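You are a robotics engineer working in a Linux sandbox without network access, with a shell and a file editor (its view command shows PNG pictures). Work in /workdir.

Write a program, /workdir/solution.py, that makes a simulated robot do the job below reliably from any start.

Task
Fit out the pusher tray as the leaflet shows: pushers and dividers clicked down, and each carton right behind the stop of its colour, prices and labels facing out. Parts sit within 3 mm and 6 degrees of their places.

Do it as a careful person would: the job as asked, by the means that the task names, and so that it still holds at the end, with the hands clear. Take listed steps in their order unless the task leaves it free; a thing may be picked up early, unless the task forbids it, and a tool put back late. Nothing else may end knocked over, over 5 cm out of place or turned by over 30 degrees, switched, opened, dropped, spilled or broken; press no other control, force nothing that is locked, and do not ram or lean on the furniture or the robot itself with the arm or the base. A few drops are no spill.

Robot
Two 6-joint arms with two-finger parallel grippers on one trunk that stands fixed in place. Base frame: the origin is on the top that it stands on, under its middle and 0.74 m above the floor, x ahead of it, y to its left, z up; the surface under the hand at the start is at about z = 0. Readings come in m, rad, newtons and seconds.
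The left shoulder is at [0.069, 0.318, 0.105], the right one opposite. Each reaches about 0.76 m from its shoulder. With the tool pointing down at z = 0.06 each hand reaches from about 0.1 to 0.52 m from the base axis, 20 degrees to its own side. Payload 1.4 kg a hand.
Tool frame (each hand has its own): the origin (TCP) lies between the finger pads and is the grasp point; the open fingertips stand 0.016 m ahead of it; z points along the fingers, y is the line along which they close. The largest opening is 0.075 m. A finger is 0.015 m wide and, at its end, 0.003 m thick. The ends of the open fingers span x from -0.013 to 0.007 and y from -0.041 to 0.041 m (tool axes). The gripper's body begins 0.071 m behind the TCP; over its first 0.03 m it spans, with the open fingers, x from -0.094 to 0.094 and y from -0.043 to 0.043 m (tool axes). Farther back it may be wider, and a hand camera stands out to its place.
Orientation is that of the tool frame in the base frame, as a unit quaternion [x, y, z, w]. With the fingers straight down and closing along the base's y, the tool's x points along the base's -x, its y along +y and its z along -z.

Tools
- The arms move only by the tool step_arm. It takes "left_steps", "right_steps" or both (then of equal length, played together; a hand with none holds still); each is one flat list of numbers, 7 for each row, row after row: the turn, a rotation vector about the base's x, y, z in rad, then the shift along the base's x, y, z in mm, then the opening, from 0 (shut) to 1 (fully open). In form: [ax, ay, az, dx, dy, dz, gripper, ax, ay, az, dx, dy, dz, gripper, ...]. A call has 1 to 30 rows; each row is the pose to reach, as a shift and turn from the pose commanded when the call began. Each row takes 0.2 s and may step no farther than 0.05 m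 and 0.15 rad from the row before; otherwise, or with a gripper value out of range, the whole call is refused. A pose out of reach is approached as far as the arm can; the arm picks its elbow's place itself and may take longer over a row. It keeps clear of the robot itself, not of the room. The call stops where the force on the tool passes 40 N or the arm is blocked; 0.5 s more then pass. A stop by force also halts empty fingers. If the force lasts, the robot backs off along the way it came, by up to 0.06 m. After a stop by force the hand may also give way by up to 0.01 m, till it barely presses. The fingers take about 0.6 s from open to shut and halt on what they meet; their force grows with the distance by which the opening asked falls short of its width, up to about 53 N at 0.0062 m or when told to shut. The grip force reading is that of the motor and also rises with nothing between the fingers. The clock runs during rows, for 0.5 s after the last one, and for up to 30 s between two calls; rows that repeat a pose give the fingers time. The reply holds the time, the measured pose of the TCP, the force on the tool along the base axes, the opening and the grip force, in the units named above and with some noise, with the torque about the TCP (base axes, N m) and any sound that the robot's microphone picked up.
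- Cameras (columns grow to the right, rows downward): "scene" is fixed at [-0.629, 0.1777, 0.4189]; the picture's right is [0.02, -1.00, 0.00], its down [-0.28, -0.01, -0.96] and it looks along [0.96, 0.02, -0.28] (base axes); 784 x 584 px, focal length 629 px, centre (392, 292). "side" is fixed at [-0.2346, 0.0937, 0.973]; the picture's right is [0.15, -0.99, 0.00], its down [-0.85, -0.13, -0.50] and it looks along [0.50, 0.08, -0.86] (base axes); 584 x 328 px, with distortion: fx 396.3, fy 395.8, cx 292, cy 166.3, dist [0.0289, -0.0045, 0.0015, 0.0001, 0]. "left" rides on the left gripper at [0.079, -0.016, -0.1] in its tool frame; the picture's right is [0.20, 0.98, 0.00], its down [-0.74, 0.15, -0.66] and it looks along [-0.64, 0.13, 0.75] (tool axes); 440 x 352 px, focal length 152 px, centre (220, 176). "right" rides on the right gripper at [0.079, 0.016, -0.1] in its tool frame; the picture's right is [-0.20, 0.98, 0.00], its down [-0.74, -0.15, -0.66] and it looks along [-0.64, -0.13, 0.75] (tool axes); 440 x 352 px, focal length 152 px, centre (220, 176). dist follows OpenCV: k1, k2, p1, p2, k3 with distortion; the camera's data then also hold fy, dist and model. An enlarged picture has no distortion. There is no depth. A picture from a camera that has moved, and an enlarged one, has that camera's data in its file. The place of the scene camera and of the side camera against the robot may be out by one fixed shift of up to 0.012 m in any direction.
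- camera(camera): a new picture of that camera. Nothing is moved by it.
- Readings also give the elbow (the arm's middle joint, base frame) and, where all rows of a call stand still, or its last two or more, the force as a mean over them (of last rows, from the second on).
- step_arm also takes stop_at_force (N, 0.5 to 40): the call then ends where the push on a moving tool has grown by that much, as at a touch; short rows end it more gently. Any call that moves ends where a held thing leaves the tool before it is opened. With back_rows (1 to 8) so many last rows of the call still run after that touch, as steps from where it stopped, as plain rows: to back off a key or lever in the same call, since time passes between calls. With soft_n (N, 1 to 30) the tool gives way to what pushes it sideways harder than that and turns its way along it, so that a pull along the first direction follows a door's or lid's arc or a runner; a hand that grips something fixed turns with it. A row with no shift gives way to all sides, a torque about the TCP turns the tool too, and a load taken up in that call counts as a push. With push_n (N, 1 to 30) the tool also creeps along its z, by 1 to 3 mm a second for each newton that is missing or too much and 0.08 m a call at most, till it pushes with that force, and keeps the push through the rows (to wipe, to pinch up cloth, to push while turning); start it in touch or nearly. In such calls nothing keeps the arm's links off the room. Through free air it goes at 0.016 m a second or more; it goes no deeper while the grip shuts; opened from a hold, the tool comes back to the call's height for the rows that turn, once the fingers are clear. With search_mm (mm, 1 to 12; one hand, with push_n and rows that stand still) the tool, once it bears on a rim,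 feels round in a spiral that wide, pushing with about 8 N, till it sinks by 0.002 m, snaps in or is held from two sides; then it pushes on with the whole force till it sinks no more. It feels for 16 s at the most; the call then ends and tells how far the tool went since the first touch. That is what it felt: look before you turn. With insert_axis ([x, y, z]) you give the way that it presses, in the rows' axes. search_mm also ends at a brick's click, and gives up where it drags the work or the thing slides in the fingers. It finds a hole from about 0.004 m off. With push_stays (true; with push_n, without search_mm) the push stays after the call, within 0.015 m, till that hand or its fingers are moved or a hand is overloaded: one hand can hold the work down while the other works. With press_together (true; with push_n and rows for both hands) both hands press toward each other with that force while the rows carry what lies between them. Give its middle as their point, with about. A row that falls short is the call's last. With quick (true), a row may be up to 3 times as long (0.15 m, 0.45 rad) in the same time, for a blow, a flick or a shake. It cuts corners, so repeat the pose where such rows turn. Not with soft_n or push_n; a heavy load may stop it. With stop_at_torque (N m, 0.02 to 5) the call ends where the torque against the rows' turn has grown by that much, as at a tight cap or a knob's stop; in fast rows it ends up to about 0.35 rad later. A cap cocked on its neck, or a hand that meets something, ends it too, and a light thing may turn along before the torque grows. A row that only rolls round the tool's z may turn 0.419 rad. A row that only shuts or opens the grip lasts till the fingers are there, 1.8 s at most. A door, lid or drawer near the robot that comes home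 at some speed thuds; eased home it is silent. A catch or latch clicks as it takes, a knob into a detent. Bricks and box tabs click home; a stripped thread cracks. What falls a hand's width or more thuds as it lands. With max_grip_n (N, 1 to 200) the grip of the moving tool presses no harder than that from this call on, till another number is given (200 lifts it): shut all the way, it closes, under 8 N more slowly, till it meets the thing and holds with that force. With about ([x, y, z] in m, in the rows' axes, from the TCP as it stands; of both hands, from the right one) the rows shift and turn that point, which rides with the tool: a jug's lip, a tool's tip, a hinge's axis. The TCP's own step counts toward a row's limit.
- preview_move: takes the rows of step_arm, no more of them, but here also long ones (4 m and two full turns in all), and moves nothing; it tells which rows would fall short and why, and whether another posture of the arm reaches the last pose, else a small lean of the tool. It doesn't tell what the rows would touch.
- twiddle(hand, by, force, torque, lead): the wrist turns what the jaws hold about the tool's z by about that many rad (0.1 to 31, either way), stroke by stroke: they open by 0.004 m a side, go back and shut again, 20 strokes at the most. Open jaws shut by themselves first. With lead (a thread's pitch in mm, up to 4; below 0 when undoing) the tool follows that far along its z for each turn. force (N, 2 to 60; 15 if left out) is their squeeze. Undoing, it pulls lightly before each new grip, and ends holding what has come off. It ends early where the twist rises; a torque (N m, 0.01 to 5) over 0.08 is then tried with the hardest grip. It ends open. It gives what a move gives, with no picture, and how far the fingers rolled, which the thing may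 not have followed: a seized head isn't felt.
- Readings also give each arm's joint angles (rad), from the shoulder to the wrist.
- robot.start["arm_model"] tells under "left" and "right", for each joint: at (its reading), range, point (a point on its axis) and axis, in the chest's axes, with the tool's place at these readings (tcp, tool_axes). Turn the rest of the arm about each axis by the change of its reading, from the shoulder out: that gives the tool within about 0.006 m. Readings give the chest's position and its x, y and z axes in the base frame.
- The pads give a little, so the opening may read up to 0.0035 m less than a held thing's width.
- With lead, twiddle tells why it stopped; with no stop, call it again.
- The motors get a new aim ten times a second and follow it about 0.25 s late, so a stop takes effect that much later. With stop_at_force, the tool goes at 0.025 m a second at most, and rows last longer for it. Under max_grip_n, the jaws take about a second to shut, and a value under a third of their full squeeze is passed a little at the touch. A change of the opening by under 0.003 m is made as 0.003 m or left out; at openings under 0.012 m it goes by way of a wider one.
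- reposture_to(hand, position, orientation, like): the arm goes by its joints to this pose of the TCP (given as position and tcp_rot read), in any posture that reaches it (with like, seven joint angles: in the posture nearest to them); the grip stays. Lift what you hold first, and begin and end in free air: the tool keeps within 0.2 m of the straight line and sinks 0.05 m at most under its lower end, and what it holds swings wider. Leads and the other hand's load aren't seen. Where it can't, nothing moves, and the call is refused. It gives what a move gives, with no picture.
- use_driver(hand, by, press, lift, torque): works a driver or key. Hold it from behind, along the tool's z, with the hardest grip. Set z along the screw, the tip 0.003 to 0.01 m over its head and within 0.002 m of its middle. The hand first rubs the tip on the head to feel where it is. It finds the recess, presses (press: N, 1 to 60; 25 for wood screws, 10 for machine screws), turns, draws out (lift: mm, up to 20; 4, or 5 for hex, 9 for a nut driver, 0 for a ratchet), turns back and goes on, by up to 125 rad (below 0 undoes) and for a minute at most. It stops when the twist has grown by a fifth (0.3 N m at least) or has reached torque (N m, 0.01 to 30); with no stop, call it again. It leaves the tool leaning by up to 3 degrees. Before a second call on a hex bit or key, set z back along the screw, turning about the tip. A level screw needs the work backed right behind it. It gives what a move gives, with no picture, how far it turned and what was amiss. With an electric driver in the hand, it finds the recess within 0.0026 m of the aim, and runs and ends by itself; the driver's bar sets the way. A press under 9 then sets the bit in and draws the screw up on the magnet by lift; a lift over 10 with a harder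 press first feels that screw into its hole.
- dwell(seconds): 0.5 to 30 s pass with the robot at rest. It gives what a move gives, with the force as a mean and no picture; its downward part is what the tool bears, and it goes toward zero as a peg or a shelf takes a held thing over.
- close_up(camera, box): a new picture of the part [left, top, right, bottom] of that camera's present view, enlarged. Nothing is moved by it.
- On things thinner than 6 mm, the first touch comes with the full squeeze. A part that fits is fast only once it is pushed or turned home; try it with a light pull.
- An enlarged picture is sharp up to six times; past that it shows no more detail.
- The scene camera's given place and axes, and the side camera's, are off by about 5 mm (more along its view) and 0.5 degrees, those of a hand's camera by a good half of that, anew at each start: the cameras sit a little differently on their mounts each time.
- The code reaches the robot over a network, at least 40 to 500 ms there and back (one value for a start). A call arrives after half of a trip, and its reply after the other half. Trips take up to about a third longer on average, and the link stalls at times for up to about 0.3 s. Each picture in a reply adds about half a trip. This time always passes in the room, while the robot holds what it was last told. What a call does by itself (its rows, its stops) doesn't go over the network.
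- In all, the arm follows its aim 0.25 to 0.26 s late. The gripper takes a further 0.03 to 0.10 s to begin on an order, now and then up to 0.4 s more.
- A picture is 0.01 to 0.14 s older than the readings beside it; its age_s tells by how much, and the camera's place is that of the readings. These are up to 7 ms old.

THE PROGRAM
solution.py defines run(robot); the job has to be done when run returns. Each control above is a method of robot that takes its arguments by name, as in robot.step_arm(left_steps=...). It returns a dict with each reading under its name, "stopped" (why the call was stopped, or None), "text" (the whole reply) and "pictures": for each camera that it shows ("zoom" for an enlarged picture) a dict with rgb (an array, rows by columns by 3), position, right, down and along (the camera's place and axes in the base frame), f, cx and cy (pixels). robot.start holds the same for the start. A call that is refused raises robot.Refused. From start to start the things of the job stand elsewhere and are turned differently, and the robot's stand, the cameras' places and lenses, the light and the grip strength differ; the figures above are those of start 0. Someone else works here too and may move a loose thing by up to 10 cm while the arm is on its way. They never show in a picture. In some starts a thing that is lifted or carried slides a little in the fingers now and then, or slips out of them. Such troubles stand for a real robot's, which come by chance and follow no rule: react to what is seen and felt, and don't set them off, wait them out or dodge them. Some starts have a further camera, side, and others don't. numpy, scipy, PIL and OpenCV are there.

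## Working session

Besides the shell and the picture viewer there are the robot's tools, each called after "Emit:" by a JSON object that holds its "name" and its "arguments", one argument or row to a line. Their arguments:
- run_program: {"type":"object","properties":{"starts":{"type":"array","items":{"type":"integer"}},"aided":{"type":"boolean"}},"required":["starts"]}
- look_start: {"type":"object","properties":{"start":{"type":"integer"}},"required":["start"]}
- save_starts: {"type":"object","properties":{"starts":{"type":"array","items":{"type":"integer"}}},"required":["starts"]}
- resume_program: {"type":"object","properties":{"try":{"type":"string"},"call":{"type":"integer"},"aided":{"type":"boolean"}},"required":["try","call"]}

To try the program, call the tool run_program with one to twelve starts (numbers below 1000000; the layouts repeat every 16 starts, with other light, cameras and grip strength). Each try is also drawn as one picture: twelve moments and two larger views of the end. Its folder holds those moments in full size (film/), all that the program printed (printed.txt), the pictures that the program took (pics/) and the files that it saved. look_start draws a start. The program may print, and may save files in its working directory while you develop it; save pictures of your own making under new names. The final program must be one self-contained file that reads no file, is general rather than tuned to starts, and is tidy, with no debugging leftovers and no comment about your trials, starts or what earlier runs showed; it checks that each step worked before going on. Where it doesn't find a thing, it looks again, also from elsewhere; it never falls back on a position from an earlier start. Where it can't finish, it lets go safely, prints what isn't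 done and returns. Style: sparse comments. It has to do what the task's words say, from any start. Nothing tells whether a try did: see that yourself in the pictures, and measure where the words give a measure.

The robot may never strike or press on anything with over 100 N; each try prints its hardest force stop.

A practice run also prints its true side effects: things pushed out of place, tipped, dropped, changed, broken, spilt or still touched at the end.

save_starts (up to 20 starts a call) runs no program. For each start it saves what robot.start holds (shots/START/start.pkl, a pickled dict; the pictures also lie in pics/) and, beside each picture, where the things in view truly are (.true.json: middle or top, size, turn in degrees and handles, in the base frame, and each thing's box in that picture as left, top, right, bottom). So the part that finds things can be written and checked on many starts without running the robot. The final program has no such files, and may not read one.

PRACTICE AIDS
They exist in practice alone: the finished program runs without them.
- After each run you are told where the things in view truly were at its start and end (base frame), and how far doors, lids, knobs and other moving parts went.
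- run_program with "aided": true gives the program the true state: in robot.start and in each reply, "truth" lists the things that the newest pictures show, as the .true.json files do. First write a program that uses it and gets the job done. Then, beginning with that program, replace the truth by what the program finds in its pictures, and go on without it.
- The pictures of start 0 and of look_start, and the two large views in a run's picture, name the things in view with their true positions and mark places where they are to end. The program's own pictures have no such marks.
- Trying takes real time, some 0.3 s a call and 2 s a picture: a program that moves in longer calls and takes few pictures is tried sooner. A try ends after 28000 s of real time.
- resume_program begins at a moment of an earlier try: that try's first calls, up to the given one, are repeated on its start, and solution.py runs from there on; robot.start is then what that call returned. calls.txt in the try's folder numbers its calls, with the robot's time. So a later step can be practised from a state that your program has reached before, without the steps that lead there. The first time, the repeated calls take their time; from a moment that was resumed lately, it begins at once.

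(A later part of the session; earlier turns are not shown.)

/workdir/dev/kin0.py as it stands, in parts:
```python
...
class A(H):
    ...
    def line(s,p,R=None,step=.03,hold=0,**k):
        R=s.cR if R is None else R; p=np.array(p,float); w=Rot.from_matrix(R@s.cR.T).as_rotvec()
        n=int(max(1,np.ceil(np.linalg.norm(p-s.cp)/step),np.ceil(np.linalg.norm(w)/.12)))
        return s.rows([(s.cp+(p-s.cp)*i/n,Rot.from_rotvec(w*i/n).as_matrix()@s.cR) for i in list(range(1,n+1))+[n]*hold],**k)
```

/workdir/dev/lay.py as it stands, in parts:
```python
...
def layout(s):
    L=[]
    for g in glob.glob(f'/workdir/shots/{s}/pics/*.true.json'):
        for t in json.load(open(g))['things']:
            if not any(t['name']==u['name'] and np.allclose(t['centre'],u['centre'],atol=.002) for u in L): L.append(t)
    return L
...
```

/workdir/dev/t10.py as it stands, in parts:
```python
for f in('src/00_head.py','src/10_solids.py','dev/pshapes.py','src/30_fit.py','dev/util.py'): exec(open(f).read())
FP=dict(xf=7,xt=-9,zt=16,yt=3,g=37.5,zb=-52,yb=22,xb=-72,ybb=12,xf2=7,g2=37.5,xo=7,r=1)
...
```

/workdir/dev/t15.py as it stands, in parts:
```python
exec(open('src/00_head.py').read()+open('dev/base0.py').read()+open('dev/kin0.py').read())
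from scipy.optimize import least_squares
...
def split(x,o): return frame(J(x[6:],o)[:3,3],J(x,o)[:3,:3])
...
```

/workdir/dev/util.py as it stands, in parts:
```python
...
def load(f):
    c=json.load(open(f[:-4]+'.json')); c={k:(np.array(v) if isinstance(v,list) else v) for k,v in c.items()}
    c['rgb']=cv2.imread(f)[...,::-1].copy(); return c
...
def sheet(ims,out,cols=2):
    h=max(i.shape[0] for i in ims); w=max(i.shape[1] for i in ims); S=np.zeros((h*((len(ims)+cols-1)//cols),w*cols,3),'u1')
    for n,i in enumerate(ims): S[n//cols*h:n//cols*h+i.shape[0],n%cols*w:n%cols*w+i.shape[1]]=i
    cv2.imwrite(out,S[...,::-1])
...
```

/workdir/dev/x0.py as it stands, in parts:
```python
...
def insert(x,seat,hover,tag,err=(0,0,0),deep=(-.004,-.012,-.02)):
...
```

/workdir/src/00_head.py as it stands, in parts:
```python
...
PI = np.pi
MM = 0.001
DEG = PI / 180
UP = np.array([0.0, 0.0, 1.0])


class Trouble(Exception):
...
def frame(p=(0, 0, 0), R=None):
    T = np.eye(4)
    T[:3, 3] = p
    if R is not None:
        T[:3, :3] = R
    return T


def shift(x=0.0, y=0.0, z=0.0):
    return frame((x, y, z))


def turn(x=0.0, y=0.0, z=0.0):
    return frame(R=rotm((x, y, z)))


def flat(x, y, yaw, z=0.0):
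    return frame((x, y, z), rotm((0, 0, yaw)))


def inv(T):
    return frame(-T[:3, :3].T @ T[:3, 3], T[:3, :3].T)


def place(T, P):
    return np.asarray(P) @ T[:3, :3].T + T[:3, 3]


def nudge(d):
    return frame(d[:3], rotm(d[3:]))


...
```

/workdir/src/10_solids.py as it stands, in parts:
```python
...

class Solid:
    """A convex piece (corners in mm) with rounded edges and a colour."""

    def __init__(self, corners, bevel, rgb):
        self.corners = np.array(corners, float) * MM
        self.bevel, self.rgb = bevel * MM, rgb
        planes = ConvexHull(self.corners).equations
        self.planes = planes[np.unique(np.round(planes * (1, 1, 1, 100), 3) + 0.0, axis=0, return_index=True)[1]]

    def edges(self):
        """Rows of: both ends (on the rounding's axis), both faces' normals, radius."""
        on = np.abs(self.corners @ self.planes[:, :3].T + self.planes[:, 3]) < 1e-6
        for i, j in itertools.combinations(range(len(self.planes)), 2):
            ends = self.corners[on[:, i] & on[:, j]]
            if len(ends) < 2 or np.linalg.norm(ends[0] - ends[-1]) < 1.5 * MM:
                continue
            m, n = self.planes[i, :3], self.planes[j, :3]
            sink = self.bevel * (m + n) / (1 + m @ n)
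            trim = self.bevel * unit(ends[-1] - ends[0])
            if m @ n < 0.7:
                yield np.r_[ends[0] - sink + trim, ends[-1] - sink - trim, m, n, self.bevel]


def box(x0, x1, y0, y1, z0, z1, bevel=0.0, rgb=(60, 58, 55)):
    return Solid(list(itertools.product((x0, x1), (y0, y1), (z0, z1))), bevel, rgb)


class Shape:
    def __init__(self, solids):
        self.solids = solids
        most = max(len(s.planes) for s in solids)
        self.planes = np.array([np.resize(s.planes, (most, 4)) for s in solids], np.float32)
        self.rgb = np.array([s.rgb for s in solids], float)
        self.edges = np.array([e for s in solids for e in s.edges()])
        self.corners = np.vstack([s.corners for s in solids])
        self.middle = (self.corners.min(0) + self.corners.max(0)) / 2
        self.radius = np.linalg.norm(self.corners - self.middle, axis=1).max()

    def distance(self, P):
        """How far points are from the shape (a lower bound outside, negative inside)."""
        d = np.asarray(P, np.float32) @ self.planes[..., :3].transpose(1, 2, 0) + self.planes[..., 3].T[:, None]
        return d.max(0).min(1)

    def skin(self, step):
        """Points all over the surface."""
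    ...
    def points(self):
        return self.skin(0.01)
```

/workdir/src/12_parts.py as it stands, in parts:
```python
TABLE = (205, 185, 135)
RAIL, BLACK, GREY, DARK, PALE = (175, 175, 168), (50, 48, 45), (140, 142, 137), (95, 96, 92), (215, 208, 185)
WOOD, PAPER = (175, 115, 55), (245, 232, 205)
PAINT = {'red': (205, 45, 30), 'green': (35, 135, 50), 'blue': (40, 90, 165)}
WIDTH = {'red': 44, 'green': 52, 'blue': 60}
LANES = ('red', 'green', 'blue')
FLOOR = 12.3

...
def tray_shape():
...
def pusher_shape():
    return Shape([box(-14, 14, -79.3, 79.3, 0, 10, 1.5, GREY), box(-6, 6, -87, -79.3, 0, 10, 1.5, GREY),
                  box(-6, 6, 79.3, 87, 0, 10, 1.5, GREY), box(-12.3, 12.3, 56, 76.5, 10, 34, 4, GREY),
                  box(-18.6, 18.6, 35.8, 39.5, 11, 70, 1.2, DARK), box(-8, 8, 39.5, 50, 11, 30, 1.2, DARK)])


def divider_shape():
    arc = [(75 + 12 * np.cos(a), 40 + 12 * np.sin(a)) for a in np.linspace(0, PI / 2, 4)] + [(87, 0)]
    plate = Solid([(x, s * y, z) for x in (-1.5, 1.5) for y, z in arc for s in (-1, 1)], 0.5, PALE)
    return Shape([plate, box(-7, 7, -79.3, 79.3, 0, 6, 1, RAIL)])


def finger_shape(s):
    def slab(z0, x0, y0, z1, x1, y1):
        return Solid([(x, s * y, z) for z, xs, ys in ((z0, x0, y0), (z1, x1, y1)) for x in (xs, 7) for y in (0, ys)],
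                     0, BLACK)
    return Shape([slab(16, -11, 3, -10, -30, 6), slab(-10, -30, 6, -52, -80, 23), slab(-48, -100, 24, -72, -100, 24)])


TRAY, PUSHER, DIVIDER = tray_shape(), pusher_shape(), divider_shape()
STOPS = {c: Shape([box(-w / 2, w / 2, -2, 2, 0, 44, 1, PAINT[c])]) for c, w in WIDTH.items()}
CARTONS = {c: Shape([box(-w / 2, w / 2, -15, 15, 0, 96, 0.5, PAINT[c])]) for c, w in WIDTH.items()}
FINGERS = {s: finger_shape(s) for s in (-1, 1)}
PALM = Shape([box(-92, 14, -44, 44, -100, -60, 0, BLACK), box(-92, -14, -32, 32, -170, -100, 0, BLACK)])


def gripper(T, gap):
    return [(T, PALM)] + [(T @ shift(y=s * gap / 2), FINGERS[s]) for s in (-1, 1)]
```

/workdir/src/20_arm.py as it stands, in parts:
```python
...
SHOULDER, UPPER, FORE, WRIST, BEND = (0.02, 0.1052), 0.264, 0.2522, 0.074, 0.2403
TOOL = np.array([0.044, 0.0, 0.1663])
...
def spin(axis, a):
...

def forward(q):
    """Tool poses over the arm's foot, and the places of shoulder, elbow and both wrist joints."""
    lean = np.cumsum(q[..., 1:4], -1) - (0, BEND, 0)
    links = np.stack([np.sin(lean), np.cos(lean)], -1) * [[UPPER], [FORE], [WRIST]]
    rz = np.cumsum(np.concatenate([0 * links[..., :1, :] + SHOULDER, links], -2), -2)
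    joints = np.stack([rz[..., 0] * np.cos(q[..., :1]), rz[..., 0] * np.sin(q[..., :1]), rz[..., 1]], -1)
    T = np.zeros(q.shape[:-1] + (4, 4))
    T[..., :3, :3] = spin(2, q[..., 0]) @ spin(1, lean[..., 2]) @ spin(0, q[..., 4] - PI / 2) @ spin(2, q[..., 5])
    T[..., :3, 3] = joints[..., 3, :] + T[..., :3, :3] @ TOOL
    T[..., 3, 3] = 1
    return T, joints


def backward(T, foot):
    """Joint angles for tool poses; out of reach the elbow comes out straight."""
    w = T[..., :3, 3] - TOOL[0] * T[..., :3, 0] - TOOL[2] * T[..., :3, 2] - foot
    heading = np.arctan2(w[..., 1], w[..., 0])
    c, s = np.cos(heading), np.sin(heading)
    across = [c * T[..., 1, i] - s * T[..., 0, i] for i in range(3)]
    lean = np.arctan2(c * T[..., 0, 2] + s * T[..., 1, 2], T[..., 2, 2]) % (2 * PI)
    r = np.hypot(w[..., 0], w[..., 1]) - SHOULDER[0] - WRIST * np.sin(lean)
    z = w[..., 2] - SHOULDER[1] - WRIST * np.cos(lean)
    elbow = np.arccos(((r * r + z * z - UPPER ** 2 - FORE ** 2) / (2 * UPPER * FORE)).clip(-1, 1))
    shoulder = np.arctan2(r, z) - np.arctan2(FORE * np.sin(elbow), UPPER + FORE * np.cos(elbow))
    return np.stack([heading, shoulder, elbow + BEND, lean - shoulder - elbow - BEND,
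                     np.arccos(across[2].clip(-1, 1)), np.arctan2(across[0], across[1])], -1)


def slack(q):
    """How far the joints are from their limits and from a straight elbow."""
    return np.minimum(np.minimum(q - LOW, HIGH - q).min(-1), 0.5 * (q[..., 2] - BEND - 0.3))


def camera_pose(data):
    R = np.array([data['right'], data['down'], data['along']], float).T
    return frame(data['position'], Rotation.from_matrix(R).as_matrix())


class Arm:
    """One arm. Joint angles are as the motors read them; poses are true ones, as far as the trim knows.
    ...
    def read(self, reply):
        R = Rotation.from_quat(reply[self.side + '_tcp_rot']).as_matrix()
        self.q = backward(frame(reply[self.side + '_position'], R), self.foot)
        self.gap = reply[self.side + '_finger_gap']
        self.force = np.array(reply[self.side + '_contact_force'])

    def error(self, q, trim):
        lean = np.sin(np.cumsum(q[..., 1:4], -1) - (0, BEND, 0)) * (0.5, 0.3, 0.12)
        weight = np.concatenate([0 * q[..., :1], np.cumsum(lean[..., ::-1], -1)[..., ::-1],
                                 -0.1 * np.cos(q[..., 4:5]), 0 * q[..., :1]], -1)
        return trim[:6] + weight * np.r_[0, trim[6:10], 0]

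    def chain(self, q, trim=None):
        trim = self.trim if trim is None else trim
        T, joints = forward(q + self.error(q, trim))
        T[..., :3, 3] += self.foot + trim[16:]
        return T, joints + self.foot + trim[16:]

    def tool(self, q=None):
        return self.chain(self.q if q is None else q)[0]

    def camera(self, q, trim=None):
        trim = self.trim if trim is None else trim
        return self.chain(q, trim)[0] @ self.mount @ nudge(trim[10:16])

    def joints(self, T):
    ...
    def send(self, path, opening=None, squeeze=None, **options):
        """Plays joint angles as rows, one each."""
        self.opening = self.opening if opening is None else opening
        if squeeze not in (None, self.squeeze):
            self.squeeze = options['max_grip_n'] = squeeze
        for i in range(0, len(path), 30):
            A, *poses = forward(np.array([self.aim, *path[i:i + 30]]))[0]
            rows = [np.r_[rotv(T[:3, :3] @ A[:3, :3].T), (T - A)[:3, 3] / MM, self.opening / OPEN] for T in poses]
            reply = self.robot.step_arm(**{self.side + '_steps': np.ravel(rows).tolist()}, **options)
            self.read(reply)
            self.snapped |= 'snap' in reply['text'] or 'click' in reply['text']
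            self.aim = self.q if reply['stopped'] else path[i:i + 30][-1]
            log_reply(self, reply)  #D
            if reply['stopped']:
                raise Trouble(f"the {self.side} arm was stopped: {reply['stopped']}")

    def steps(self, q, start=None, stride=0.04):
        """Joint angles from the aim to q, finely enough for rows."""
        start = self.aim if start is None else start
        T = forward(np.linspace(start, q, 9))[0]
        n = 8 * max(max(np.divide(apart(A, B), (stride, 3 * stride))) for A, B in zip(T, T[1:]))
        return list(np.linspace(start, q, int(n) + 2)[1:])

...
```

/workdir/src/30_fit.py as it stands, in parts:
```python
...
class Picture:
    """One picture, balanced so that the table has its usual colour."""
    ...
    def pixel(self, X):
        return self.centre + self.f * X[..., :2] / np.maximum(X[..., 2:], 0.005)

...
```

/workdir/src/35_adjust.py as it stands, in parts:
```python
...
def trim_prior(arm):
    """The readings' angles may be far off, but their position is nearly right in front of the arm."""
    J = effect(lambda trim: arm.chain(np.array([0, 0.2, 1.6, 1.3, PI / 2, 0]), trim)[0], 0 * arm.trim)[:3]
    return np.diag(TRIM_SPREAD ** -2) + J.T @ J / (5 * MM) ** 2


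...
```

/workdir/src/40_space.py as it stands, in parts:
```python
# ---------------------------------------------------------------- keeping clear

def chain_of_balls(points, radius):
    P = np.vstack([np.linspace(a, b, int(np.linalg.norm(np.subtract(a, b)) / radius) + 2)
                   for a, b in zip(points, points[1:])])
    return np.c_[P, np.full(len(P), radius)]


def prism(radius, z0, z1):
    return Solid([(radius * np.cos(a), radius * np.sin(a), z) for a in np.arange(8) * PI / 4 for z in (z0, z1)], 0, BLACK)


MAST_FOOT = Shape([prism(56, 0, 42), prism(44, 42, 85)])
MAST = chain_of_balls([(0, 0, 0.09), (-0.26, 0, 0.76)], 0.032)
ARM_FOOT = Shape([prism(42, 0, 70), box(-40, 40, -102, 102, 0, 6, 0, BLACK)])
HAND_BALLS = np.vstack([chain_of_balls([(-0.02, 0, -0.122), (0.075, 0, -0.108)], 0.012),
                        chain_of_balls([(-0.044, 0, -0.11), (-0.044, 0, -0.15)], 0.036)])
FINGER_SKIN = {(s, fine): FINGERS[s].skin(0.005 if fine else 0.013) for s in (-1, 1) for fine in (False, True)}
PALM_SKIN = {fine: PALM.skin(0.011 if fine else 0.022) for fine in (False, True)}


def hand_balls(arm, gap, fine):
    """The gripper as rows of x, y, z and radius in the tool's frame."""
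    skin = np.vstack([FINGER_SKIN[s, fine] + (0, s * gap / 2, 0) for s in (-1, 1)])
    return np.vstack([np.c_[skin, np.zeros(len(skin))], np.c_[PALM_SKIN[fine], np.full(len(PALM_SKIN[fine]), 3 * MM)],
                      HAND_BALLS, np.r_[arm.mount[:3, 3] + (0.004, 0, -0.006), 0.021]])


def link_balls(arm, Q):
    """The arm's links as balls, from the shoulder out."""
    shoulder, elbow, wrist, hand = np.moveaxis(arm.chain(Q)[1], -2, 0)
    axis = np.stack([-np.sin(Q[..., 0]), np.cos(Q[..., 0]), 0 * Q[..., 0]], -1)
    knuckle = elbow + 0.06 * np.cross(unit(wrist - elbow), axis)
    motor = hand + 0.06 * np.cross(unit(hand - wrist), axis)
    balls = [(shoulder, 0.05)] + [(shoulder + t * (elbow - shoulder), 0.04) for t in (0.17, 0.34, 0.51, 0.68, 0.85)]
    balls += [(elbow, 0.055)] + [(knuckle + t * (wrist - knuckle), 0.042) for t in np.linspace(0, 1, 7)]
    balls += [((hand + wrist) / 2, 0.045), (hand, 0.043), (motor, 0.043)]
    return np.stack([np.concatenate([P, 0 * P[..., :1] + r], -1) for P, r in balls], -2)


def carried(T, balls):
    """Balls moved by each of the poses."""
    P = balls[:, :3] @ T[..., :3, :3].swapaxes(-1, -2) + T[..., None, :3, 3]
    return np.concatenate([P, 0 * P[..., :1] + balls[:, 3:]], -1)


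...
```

View /workdir/v/a.png

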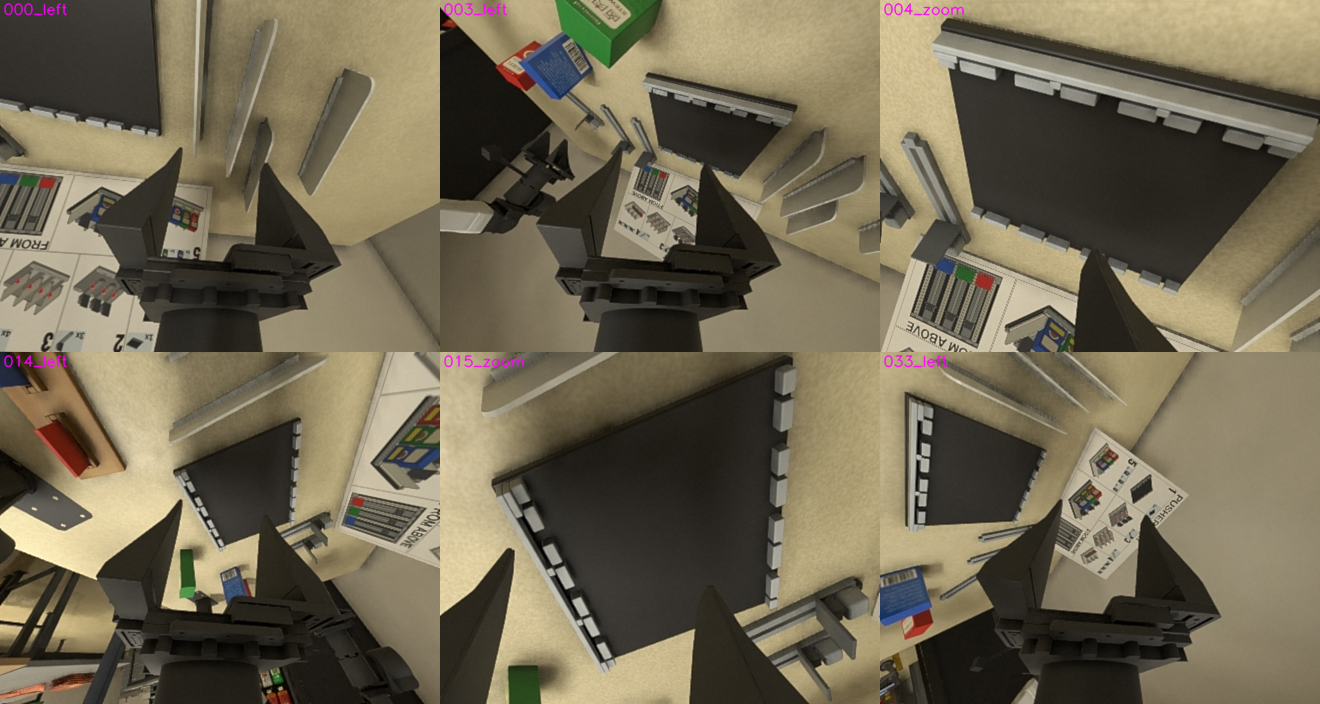

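```bash
cd /workdir; python3 - <<'E'
import pickle,numpy as np
np.set_printoptions(precision=3,suppress=True,linewidth=200)
for s in range(16):
    d=pickle.load(open(f'shots/{s}/start.pkl','rb')); p=d['pictures']
    print(s,np.array(d['left_position']),np.array(d['right_position']),'scene',np.array(p['scene']['position']),np.array(p['scene']['along']),round(p['scene']['f']),'side',np.array(p['side']['position']),np.array(p['side']['along']),round(p['side']['f']), round(p['left']['f']),p['left']['rgb'].shape)
E
```

```text
0 [0.188 0.631 0.113] [ 0.308 -0.293  0.125] scene [-0.629  0.178  0.419] [ 0.96   0.022 -0.279] 629 side [-0.235  0.094  0.973] [ 0.496  0.078 -0.865] 396 152 (352, 440, 3)
1 [0.188 0.629 0.109] [ 0.399 -0.292  0.123] scene [-0.769 -1.154  0.638] [ 0.592  0.759 -0.271] 802 side [ 0.074 -0.615  0.728] [ 0.229  0.747 -0.624] 410 152 (352, 440, 3)
2 [0.189 0.63  0.109] [ 0.389 -0.219  0.123] scene [-0.513 -0.085  0.358] [ 0.921  0.305 -0.24 ] 646 side [0.612 0.945 0.83 ] [-0.219 -0.679 -0.701] 332 152 (352, 440, 3)
3 [0.398 0.292 0.118] [ 0.308 -0.293  0.125] scene [-0.546 -0.07   0.569] [ 0.853  0.191 -0.485] 704 side [-1.083 -0.362  1.041] [ 0.803  0.266 -0.533] 442 152 (352, 440, 3)
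4 [0.189 0.628 0.11 ] [ 0.399 -0.294  0.123] scene [-0.508  0.019  0.539] [ 0.889  0.169 -0.425] 622 side [0.465 1.041 0.755] [-0.136 -0.788 -0.6  ] 435 152 (352, 440, 3)
5 [0.158 0.537 0.129] [ 0.399 -0.292  0.123] scene [-0.351  0.904  0.427] [ 0.603 -0.723 -0.337] 643 side [-0.04  -0.553  0.772] [ 0.269  0.691 -0.671] 441 152 (352, 440, 3)
6 [0.399 0.292 0.115] [ 0.4   -0.293  0.122] scene [-0.464 -0.08   0.456] [ 0.89   0.246 -0.384] 614 side [0.587 0.87  0.801] [-0.247 -0.649 -0.72 ] 383 152 (352, 440, 3)
7 [0.399 0.292 0.115] [ 0.401 -0.292  0.123] scene [ 0.187 -0.818  0.398] [ 0.059  0.936 -0.346] 802 side [-0.191 -0.844  0.933] [ 0.332  0.693 -0.64 ] 442 152 (352, 440, 3)
8 [0.157 0.536 0.124] [ 0.397 -0.293  0.126] scene [-0.472 -0.464  0.567] [ 0.663  0.629 -0.406] 582 side [0.581 0.969 0.738] [-0.406 -0.612 -0.679] 339 152 (352, 440, 3)
9 [0.399 0.292 0.115] [ 0.4   -0.293  0.123] scene [-0.744 -0.473  0.43 ] [ 0.856  0.466 -0.224] 802 side [0.996 0.374 0.825] [-0.63  -0.094 -0.771] 326 152 (352, 440, 3)
10 [0.4   0.292 0.129] [ 0.312 -0.293  0.183] scene [-0.68  -0.191  0.48 ] [ 0.85   0.275 -0.449] 730 side [-0.21  -0.304  0.976] [ 0.351  0.389 -0.852] 282 152 (352, 440, 3)
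11 [0.187 0.629 0.108] [ 0.389 -0.218  0.122] scene [-0.764 -0.503  0.52 ] [ 0.777  0.553 -0.301] 802 side [0.549 0.735 0.932] [-0.236 -0.504 -0.831] 289 152 (352, 440, 3)
12 [0.186 0.525 0.115] [ 0.4   -0.293  0.122] scene [-0.525 -0.07   0.337] [ 0.956  0.215 -0.199] 648 side [0.413 0.839 0.885] [-0.09  -0.629 -0.772] 308 152 (352, 440, 3)
13 [0.4   0.292 0.114] [ 0.399 -0.292  0.122] scene [-0.373  0.921  0.495] [ 0.622 -0.676 -0.395] 774 side [ 0.521 -0.434  0.88 ] [-0.288  0.57  -0.769] 291 152 (352, 440, 3)
14 [0.401 0.293 0.115] [ 0.4   -0.293  0.123] scene [-0.569  0.16   0.378] [ 0.967  0.023 -0.253] 586 side [0.999 0.457 0.848] [-0.617 -0.149 -0.773] 326 152 (352, 440, 3)
15 [0.4   0.292 0.116] [ 0.4   -0.293  0.123] scene [-0.124  0.078  1.14 ] [ 0.282  0.155 -0.947] 581 side [-0.227  0.915  0.778] [ 0.398 -0.636 -0.661] 346 152 (352, 440, 3)
```

```bash
cd /workdir; python3 - <<'E'
import re
p='src/00_head.py'; s=open(p).read()
s=s.replace('''def inv(T):
    return frame(-T[:3, :3].T @ T[:3, 3], T[:3, :3].T)
''','''inv = np.linalg.inv
''')
s=s.replace('''def nudge(d):''','''def carried(poses, P):
    return P @ poses[..., :3, :3].swapaxes(-1, -2) + poses[..., None, :3, 3]


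def nudge(d):''')
s=s.replace("UP = np.array([0.0, 0.0, 1.0])\n","UP = np.array([0.0, 0.0, 1.0])\ninv = np.linalg.inv\n").replace("inv = np.linalg.inv\n\n\ndef place","def place")
open(p,'w').write(s)

p='src/10_solids.py'; s=open(p).read()
s=s.replace('''class Shape:
    def __init__(self, solids):
        self.solids = solids
''','''def prism(radius, z0, z1):
    return Solid([(radius * np.cos(a), radius * np.sin(a), z) for a in np.arange(8) * PI / 4 for z in (z0, z1)])


class Shape:
    def __init__(self, solids, grain=0.01):
        self.solids, self.grain = solids, grain
''')
s=s.replace("def __init__(self, corners, bevel, rgb):","def __init__(self, corners, bevel=0.0, rgb=BLACK):").replace("bevel=0.0, rgb=(60, 58, 55)","bevel=0.0, rgb=BLACK")
s=s.replace("return self.skin(0.01)","return self.skin(self.grain)")
s=s.replace('''class Solid:''','''TABLE = (205, 185, 135)
RAIL, BLACK, GREY, DARK, PALE = (175, 175, 168), (50, 48, 45), (140, 142, 137), (95, 96, 92), (215, 208, 185)
WOOD, PAPER = (175, 115, 55), (245, 232, 205)
PAINT = {'red': (205, 45, 30), 'green': (35, 135, 50), 'blue': (40, 90, 165)}


class Solid:''')
open(p,'w').write(s)

p='src/12_parts.py'; s=open(p).read()
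s=s[s.index("WIDTH ="):]
s=s[:s.index("def finger_shape")]+'''TRAY, PUSHER, DIVIDER = tray_shape(), pusher_shape(), divider_shape()
STOPS = {c: Shape([box(-w / 2, w / 2, -2, 2, 0, 44, 1, PAINT[c])]) for c, w in WIDTH.items()}
CARTONS = {c: Shape([box(-w / 2, w / 2, -15, 15, 0, 96, 0.5, PAINT[c])]) for c, w in WIDTH.items()}


'''
open(p,'w').write(s)

open('src/14_robot.py','w').write('''def finger_shape(s):
    def slab(z0, x0, y0, z1, x1, y1):
        return Solid([(x, s * y, z) for z, xs, ys in ((z0, x0, y0), (z1, x1, y1)) for x in (xs, 7) for y in (0, ys)])
    return Shape([slab(16, -11, 3, -10, -30, 6), slab(-10, -30, 6, -52, -80, 23), slab(-48, -100, 24, -72, -100, 24)], 0.007)


FINGERS = {s: finger_shape(s) for s in (-1, 1)}
PALM = Shape([box(-92, 14, -44, 44, -100, -60), box(-78, -10, -34, 34, -170, -100)], 0.016)
CAMERA = Shape([box(-16, 22, -19, 19, -24, 12), box(-95, -16, -20, 20, -34, -6)], 0.012)
LINKS = [Shape([box(-33, 33, -38, 38, -35, 200), box(-36, 36, -50, 50, 200, 300)], 0.03),
         Shape([box(-95, 35, -50, 50, -35, 55), box(-92, -28, -36, 36, 55, 278)], 0.03),
         Shape([box(-92, 35, -38, 38, -32, 108)], 0.025)]
ARM_FOOT = Shape([prism(48, 0, 70), box(-42, 42, -104, 104, 0, 6)])
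MAST = [(np.eye(4), Shape([prism(56, 0, 42), prism(46, 42, 90)])),
        (shift(z=0.09) @ turn(y=-0.37), Shape([prism(32, 0, 720)]))]


''')

p='src/20_arm.py'; s=open(p).read()
a=s.index("def forward(q):"); b=s.index("def backward")
s=s[:a]+'''def forward(q):
    """Poses of the upper arm, the forearm, the wrist and the tool over the arm's foot."""
    lean = np.cumsum(q[..., 1:4], -1)
    spans = np.stack([np.sin(lean - (0, BEND, 0)), np.cos(lean - (0, BEND, 0))], -1) * [[UPPER], [FORE], [WRIST]]
    r, z = np.moveaxis(np.cumsum(np.concatenate([0 * spans[..., :1, :] + SHOULDER, spans], -2), -2), -1, 0)
    T = np.zeros(q.shape[:-1] + (4, 4, 4))
    T[..., :3, :3, :3] = spin(2, q[..., :1]) @ spin(1, lean)
    T[..., 3, :3, :3] = T[..., 2, :3, :3] @ spin(0, q[..., 4] - PI / 2) @ spin(2, q[..., 5])
    T[..., 3] = np.stack([r * np.cos(q[..., :1]), r * np.sin(q[..., :1]), z, 1 + 0 * z], -1)
    T[..., 3, :3, 3] += T[..., 3, :3, :3] @ TOOL
    return np.moveaxis(T, -3, 0)


'''+s[b:]
s=s.replace('''        T, joints = forward(q + self.error(q, trim))
        T[..., :3, 3] += self.foot + trim[16:]
        return T, joints + self.foot + trim[16:]

    def tool(self, q=None):
        return self.chain(self.q if q is None else q)[0]

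    def camera(self, q, trim=None):
        trim = self.trim if trim is None else trim
        return self.chain(q, trim)[0] @ self.mount @ nudge(trim[10:16])
''','''        return frame(self.foot + trim[16:]) @ forward(q + self.error(q, trim))

    def tool(self, q=None):
        return self.chain(self.q if q is None else q)[3]

    def camera(self, q, trim=None):
        trim = self.trim if trim is None else trim
        return self.chain(q, trim)[3] @ self.mount @ nudge(trim[10:16])

    def hand(self, T, gap):
        fingers = [(T @ shift(y=s * gap / 2), FINGERS[s]) for s in (-1, 1)]
        return fingers + [(T, PALM), (T @ frame(self.mount[:3, 3]), CAMERA)]

    def body(self, q, gap):
        """The arm as [(pose, shape)]: the hand's four pieces, then the links."""
        *links, T = self.chain(q)
        return self.hand(T, gap) + list(zip(links, LINKS))
''')
s=s.replace("forward(np.array([self.aim, *path[i:i + 30]]))[0]","forward(np.array([self.aim, *path[i:i + 30]]))[3]").replace("forward(np.linspace(start, q, 9))[0]","forward(np.linspace(start, q, 9))[3]")
open(p,'w').write(s)

p='src/35_adjust.py'; s=open(p).read()
s=s.replace("0]), trim)[0], 0 * arm.trim)","0]), trim)[3], 0 * arm.trim)")
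open(p,'w').write(s)

open('src/40_space.py','w').write('''# ---------------------------------------------------------------- keeping clear

AMPLE = 0.03


def room(movers, obstacles):
    """The least room between moving shapes [(poses, shape)] and fixed ones [(pose, shape)], for each pose."""
    least = np.full(len(movers[0][0]), AMPLE)
    if not obstacles:
        return least
    middles = np.array([place(T, shape.middle) for T, shape in obstacles])
    radii = np.array([shape.radius for _, shape in obstacles])
    for poses, shape in movers:
        P = carried(poses, shape.middle[None])[:, 0]
        near = cdist(middles, P) < radii[:, None] + shape.radius + AMPLE
        for k in np.flatnonzero(near.any(1)):
            back, other = inv(obstacles[k][0]), obstacles[k][1]
            i = np.flatnonzero(near[k])
            i = i[other.distance(place(back, P[i])) < shape.radius + least[i]]
            if len(i):
                X = carried(back @ poses[i], shape.points)
                d = np.maximum(other.corners.min(0) - X, X - other.corners.max(0)).max(2)
                close = d < least[i, None]
                d[close] = other.distance(X[close])
                least[i] = np.minimum(least[i], d.min(1))
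    return least


def lowest(movers):
    return np.min([carried(poses, shape.corners)[..., 2].min(-1) for poses, shape in movers], axis=0)


class Space:
    """What one arm has to keep clear of; its load is (pose in the tool's frame, shape)."""

    def __init__(self, arm, obstacles, load=None, floor=0.0):
        self.arm, self.obstacles, self.load, self.floor = arm, obstacles, load, floor

    def clearance(self, Q, gap):
        body = self.arm.body(Q, gap)
        hand, links = body[:4], body[4:]
        if self.load:
            hand.append((body[2][0] @ self.load[0], self.load[1]))
        back = inv(links[0][0])
        return np.min([room(hand, self.obstacles + [(frame(self.arm.foot), ARM_FOOT)]), lowest(hand) - self.floor,
                       room(links, self.obstacles) - 5 * MM,
                       room([(back @ T, shape) for T, shape in hand], [(np.eye(4), LINKS[0])])], axis=0)

    def route(self, start, goal, gap):
        """Waypoints from start to goal that keep clear, or None."""
        nodes = np.array([start, goal])
        ends = self.clearance(nodes, gap)
        rng = np.random.default_rng(1)
        weights, passes = np.array([1.5, 1, 1, 0.8, 0.7, 0.4]), {}

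        def passable(i, j, margin):
            Q = np.linspace(nodes[i], nodes[j], int(np.abs((nodes[i] - nodes[j]) * weights).sum() / 0.06) + 4)
            ease = [r - 2 * MM + 0.03 * np.abs(Q - q).sum(1) for r, q in zip(ends, (start, goal))]
            need = np.minimum(margin, np.minimum(*ease))
            return all((self.clearance(Q[k::4], gap) >= need[k::4]).all() for k in (2, 0, 1, 3))

        for margin, count in ((0.022, 0), (0.022, 40), (0.018, 80), (0.012, 120)):
            t = rng.uniform(-0.4, 1.4, (4 * count, 1)).clip(0, 1)
            Q = start + t * (goal - start) + rng.normal(size=(len(t), 6)) * rng.uniform(0.03, 0.5, t.shape)
            Q[:, 1] -= rng.uniform(0, 0.6, len(Q))
            Q = Q[slack(Q) > 0.05][:count]
            if len(Q):
                nodes = np.vstack([nodes, Q[self.clearance(Q, gap) > margin]])
            cost = cdist(nodes * weights, nodes * weights) + 0.2
            for _ in range(60):
                path = shortest(cost, 0, 1)
                if not path:
                    break
                for i, j in zip(path, path[1:]):
                    if (i, j, margin) not in passes:
                        passes[i, j, margin] = passes[j, i, margin] = passable(i, j, margin)
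                    if not passes[i, j, margin]:
                        cost[i, j] = cost[j, i] = 0
                        break
                else:
                    return list(nodes[path[1:]])
        return None


def shortest(cost, start, goal):
    before = dijkstra(cost, indices=start, return_predecessors=True)[1]
    path = [goal]
    while before[path[0]] >= 0:
        path.insert(0, before[path[0]])
    return path if path[0] == start else None


''')
E
cat > dev/env.py <<'E'
import glob,os,sys,types
exec(''.join(open(f).read() for f in sorted(glob.glob('/workdir/src/*.py'))))
exec(open('/workdir/dev/util.py').read()); exec(open('/workdir/dev/lay.py').read().split("if __name__")[0])
U=np.array([1e3]*3+[1/DEG]*3)
def log(*a): print(*a)
def log_reply(*a): pass
def fake(s):
    r=types.SimpleNamespace(); r.start=pickle.load(open(f'/workdir/shots/{s}/start.pkl','rb')); return r
def wire(im,pic,C,scene,k=1,col=(255,0,255)):
    for T,sh in scene:
        M=inv(C)@T
        for e in sh.edges:
            X=place(M,e[:6].reshape(2,3))
            if (X[:,2]>.02).all():
                a,b=np.round((pic.pixel(X)*k-.5)*8).astype(int); cv2.line(im,tuple(a),tuple(b),col,1,cv2.LINE_AA,3)
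    return im
def tpose(t):
    T=flat(*t['centre'][:2],t['yaw']*DEG,t['foot_top_z'][0])
    return T@shift(y=.004) if 'tray' in t['name'] else T
E
cat > dev/t20.py <<'E'
exec(open('/workdir/dev/env.py').read())
ims=[]
for s in (0,13):
    r=fake(s); arms=[Arm(r,k) for k in('left','right')]; d=r.start['pictures']['scene']; p=Picture(d)
    sc=MAST+[x for a in arms for x in a.body(a.q,a.gap)+[(frame(a.foot),ARM_FOOT)]]
    ims.append(wire(d['rgb'].copy(),p,camera_pose(d),sc,col=(0,255,255)))
sheet(ims,'/workdir/v/a.png')
P=[]
for s in range(16):
    L=layout(s); T=tpose(next(t for t in L if 'tray' in t['name']))
    for t in L:
        if 'size' in t: P.append((t['name'],*(place(inv(T),t['centre'])[:2]*1e3)))
    print(s,(place(inv(T),[[.06,.3,0],[.06,-.3,0]])[:,:2]*1e3).round().ravel(),end='; ')
for n in sorted({p[0] for p in P}):
    A=np.array([p[1:] for p in P if p[0]==n]); print(n,len(A),A.min(0).round(),A.max(0).round())
E
python3 dev/t20.py
```

```text
0 [ 143. -306.  544.  140.]; 1 [  20. -236.  617. -173.]; 2 [ 221. -298.  623.  148.]; 3 [  71. -375.  517.   27.]; 4 [ 220. -332.  622.  114.]; 5 [ -23. -190.  572. -117.]; 6 [  90. -355.  550.   30.]; 7 [-181. -296.  418. -264.]; 8 [   5. -217.  605. -217.]; 9 [ 188. -304.  566.  162.]; 10 [  10. -258.  419.  181.]; 11 [ 131. -334.  570.   75.]; 12 [ 105. -376.  558.   17.]; 13 [  19. -219.  617. -167.]; 14 [ 229. -326.  622.  127.]; 15 [  16. -169.  615. -138.]; blue lane stop 16 [-291. -206.] [-142.  -77.]
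fish spice carton 16 [ 173. -223.] [333.  16.]
green lane stop 16 [-368. -232.] [-218.  -78.]
hot spice carton 16 [ 227. -218.] [391.  81.]
leaflet 1 [-106.  297.] [-106.  297.]
pusher track 48 [ -24. -184.] [458. 252.]
red lane stop 16 [-213. -222.] [-66. -53.]
shelf divider 64 [-377.  -21.] [-138.  196.]
shelf tray 16 [-0. -4.] [ 0. -4.]
stew spice carton 16 [  52. -185.] [233. -29.]
stop holder 8 [-291. -187.] [-151.  -77.]
```

View /workdir/v/a.png

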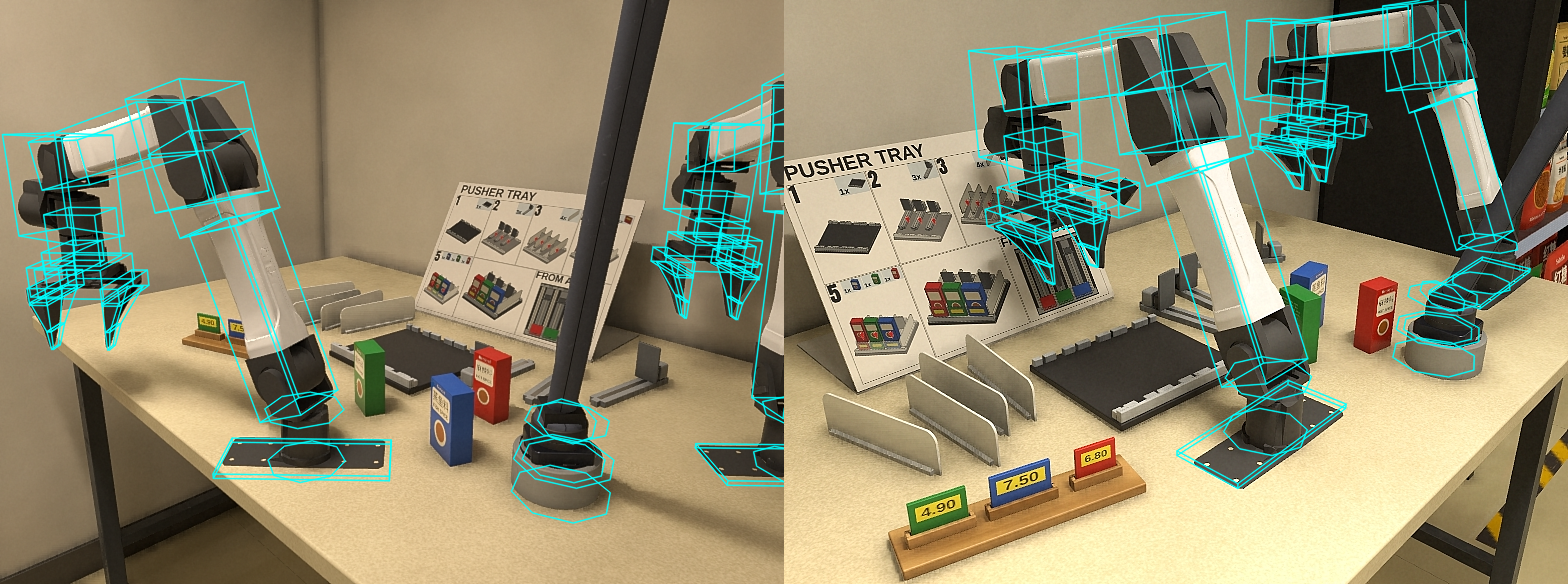

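```bash
cd /workdir; python3 - <<'E'
exec(open('/workdir/dev/env.py').read())
for s in range(16):
    L=layout(s)
    for t in L:
        if t['name'] in('leaflet','stop holder'):
            b=next(u for u in L if 'blue lane' in u['name']); print(s,{k:v for k,v in t.items() if k!='box'},(place(inv(tpose(t)),b['centre'])*1e3).round(),b['yaw'])
E
grep -h -i "leaflet\|holder" runs/013_start13/printed.txt | head
```

```text
1 {'name': 'stop holder', 'centre': [0.251, 0.593, 0.012], 'size': [0.24, 0.06, 0.024], 'yaw': -95.0, 'tilt': 0, 'foot_top_z': [0.0, 0.024]} [ 0.  0. 34.] -95.0
3 {'name': 'stop holder', 'centre': [0.458, 0.405, 0.012], 'size': [0.24, 0.06, 0.024], 'yaw': -155.0, 'tilt': 0, 'foot_top_z': [0.0, 0.024]} [-0. -0. 34.] -155.0
5 {'name': 'stop holder', 'centre': [0.195, 0.521, 0.012], 'size': [0.24, 0.06, 0.024], 'yaw': -74.0, 'tilt': 0, 'foot_top_z': [0.0, 0.024]} [ 0.  0. 34.] -74.0
6 {'name': 'stop holder', 'centre': [0.487, 0.423, 0.012], 'size': [0.24, 0.06, 0.024], 'yaw': -115.0, 'tilt': 0, 'foot_top_z': [0.0, 0.024]} [ 0. -0. 34.] -115.0
8 {'name': 'stop holder', 'centre': [0.157, 0.567, 0.012], 'size': [0.24, 0.06, 0.024], 'yaw': -59.0, 'tilt': 0, 'foot_top_z': [0.0, 0.024]} [ 0.  0. 34.] -59.0
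9 {'name': 'stop holder', 'centre': [0.43, 0.449, 0.012], 'size': [0.24, 0.06, 0.024], 'yaw': -139.0, 'tilt': 0, 'foot_top_z': [0.0, 0.024]} [ 0.  0. 34.] -139.0
10 {'name': 'stop holder', 'centre': [0.396, 0.377, 0.012], 'size': [0.24, 0.06, 0.024], 'yaw': -125.0, 'tilt': 0, 'foot_top_z': [0.0, 0.024]} [ 0. -0. 34.] -125.0
14 {'name': 'stop holder', 'centre': [0.446, 0.435, 0.012], 'size': [0.24, 0.06, 0.024], 'yaw': -130.0, 'tilt': 0, 'foot_top_z': [0.0, 0.024]} [-0.  0. 34.] -130.0
15 {'name': 'leaflet', 'centre': [0.532, 0.397, 0.133], 'size': [0.42, 0.193, 0.265], 'yaw': -94.0, 'tilt': 0, 'foot_top_z': [0.0, 0.265]} [-167. -381.   34.] -91.0
```

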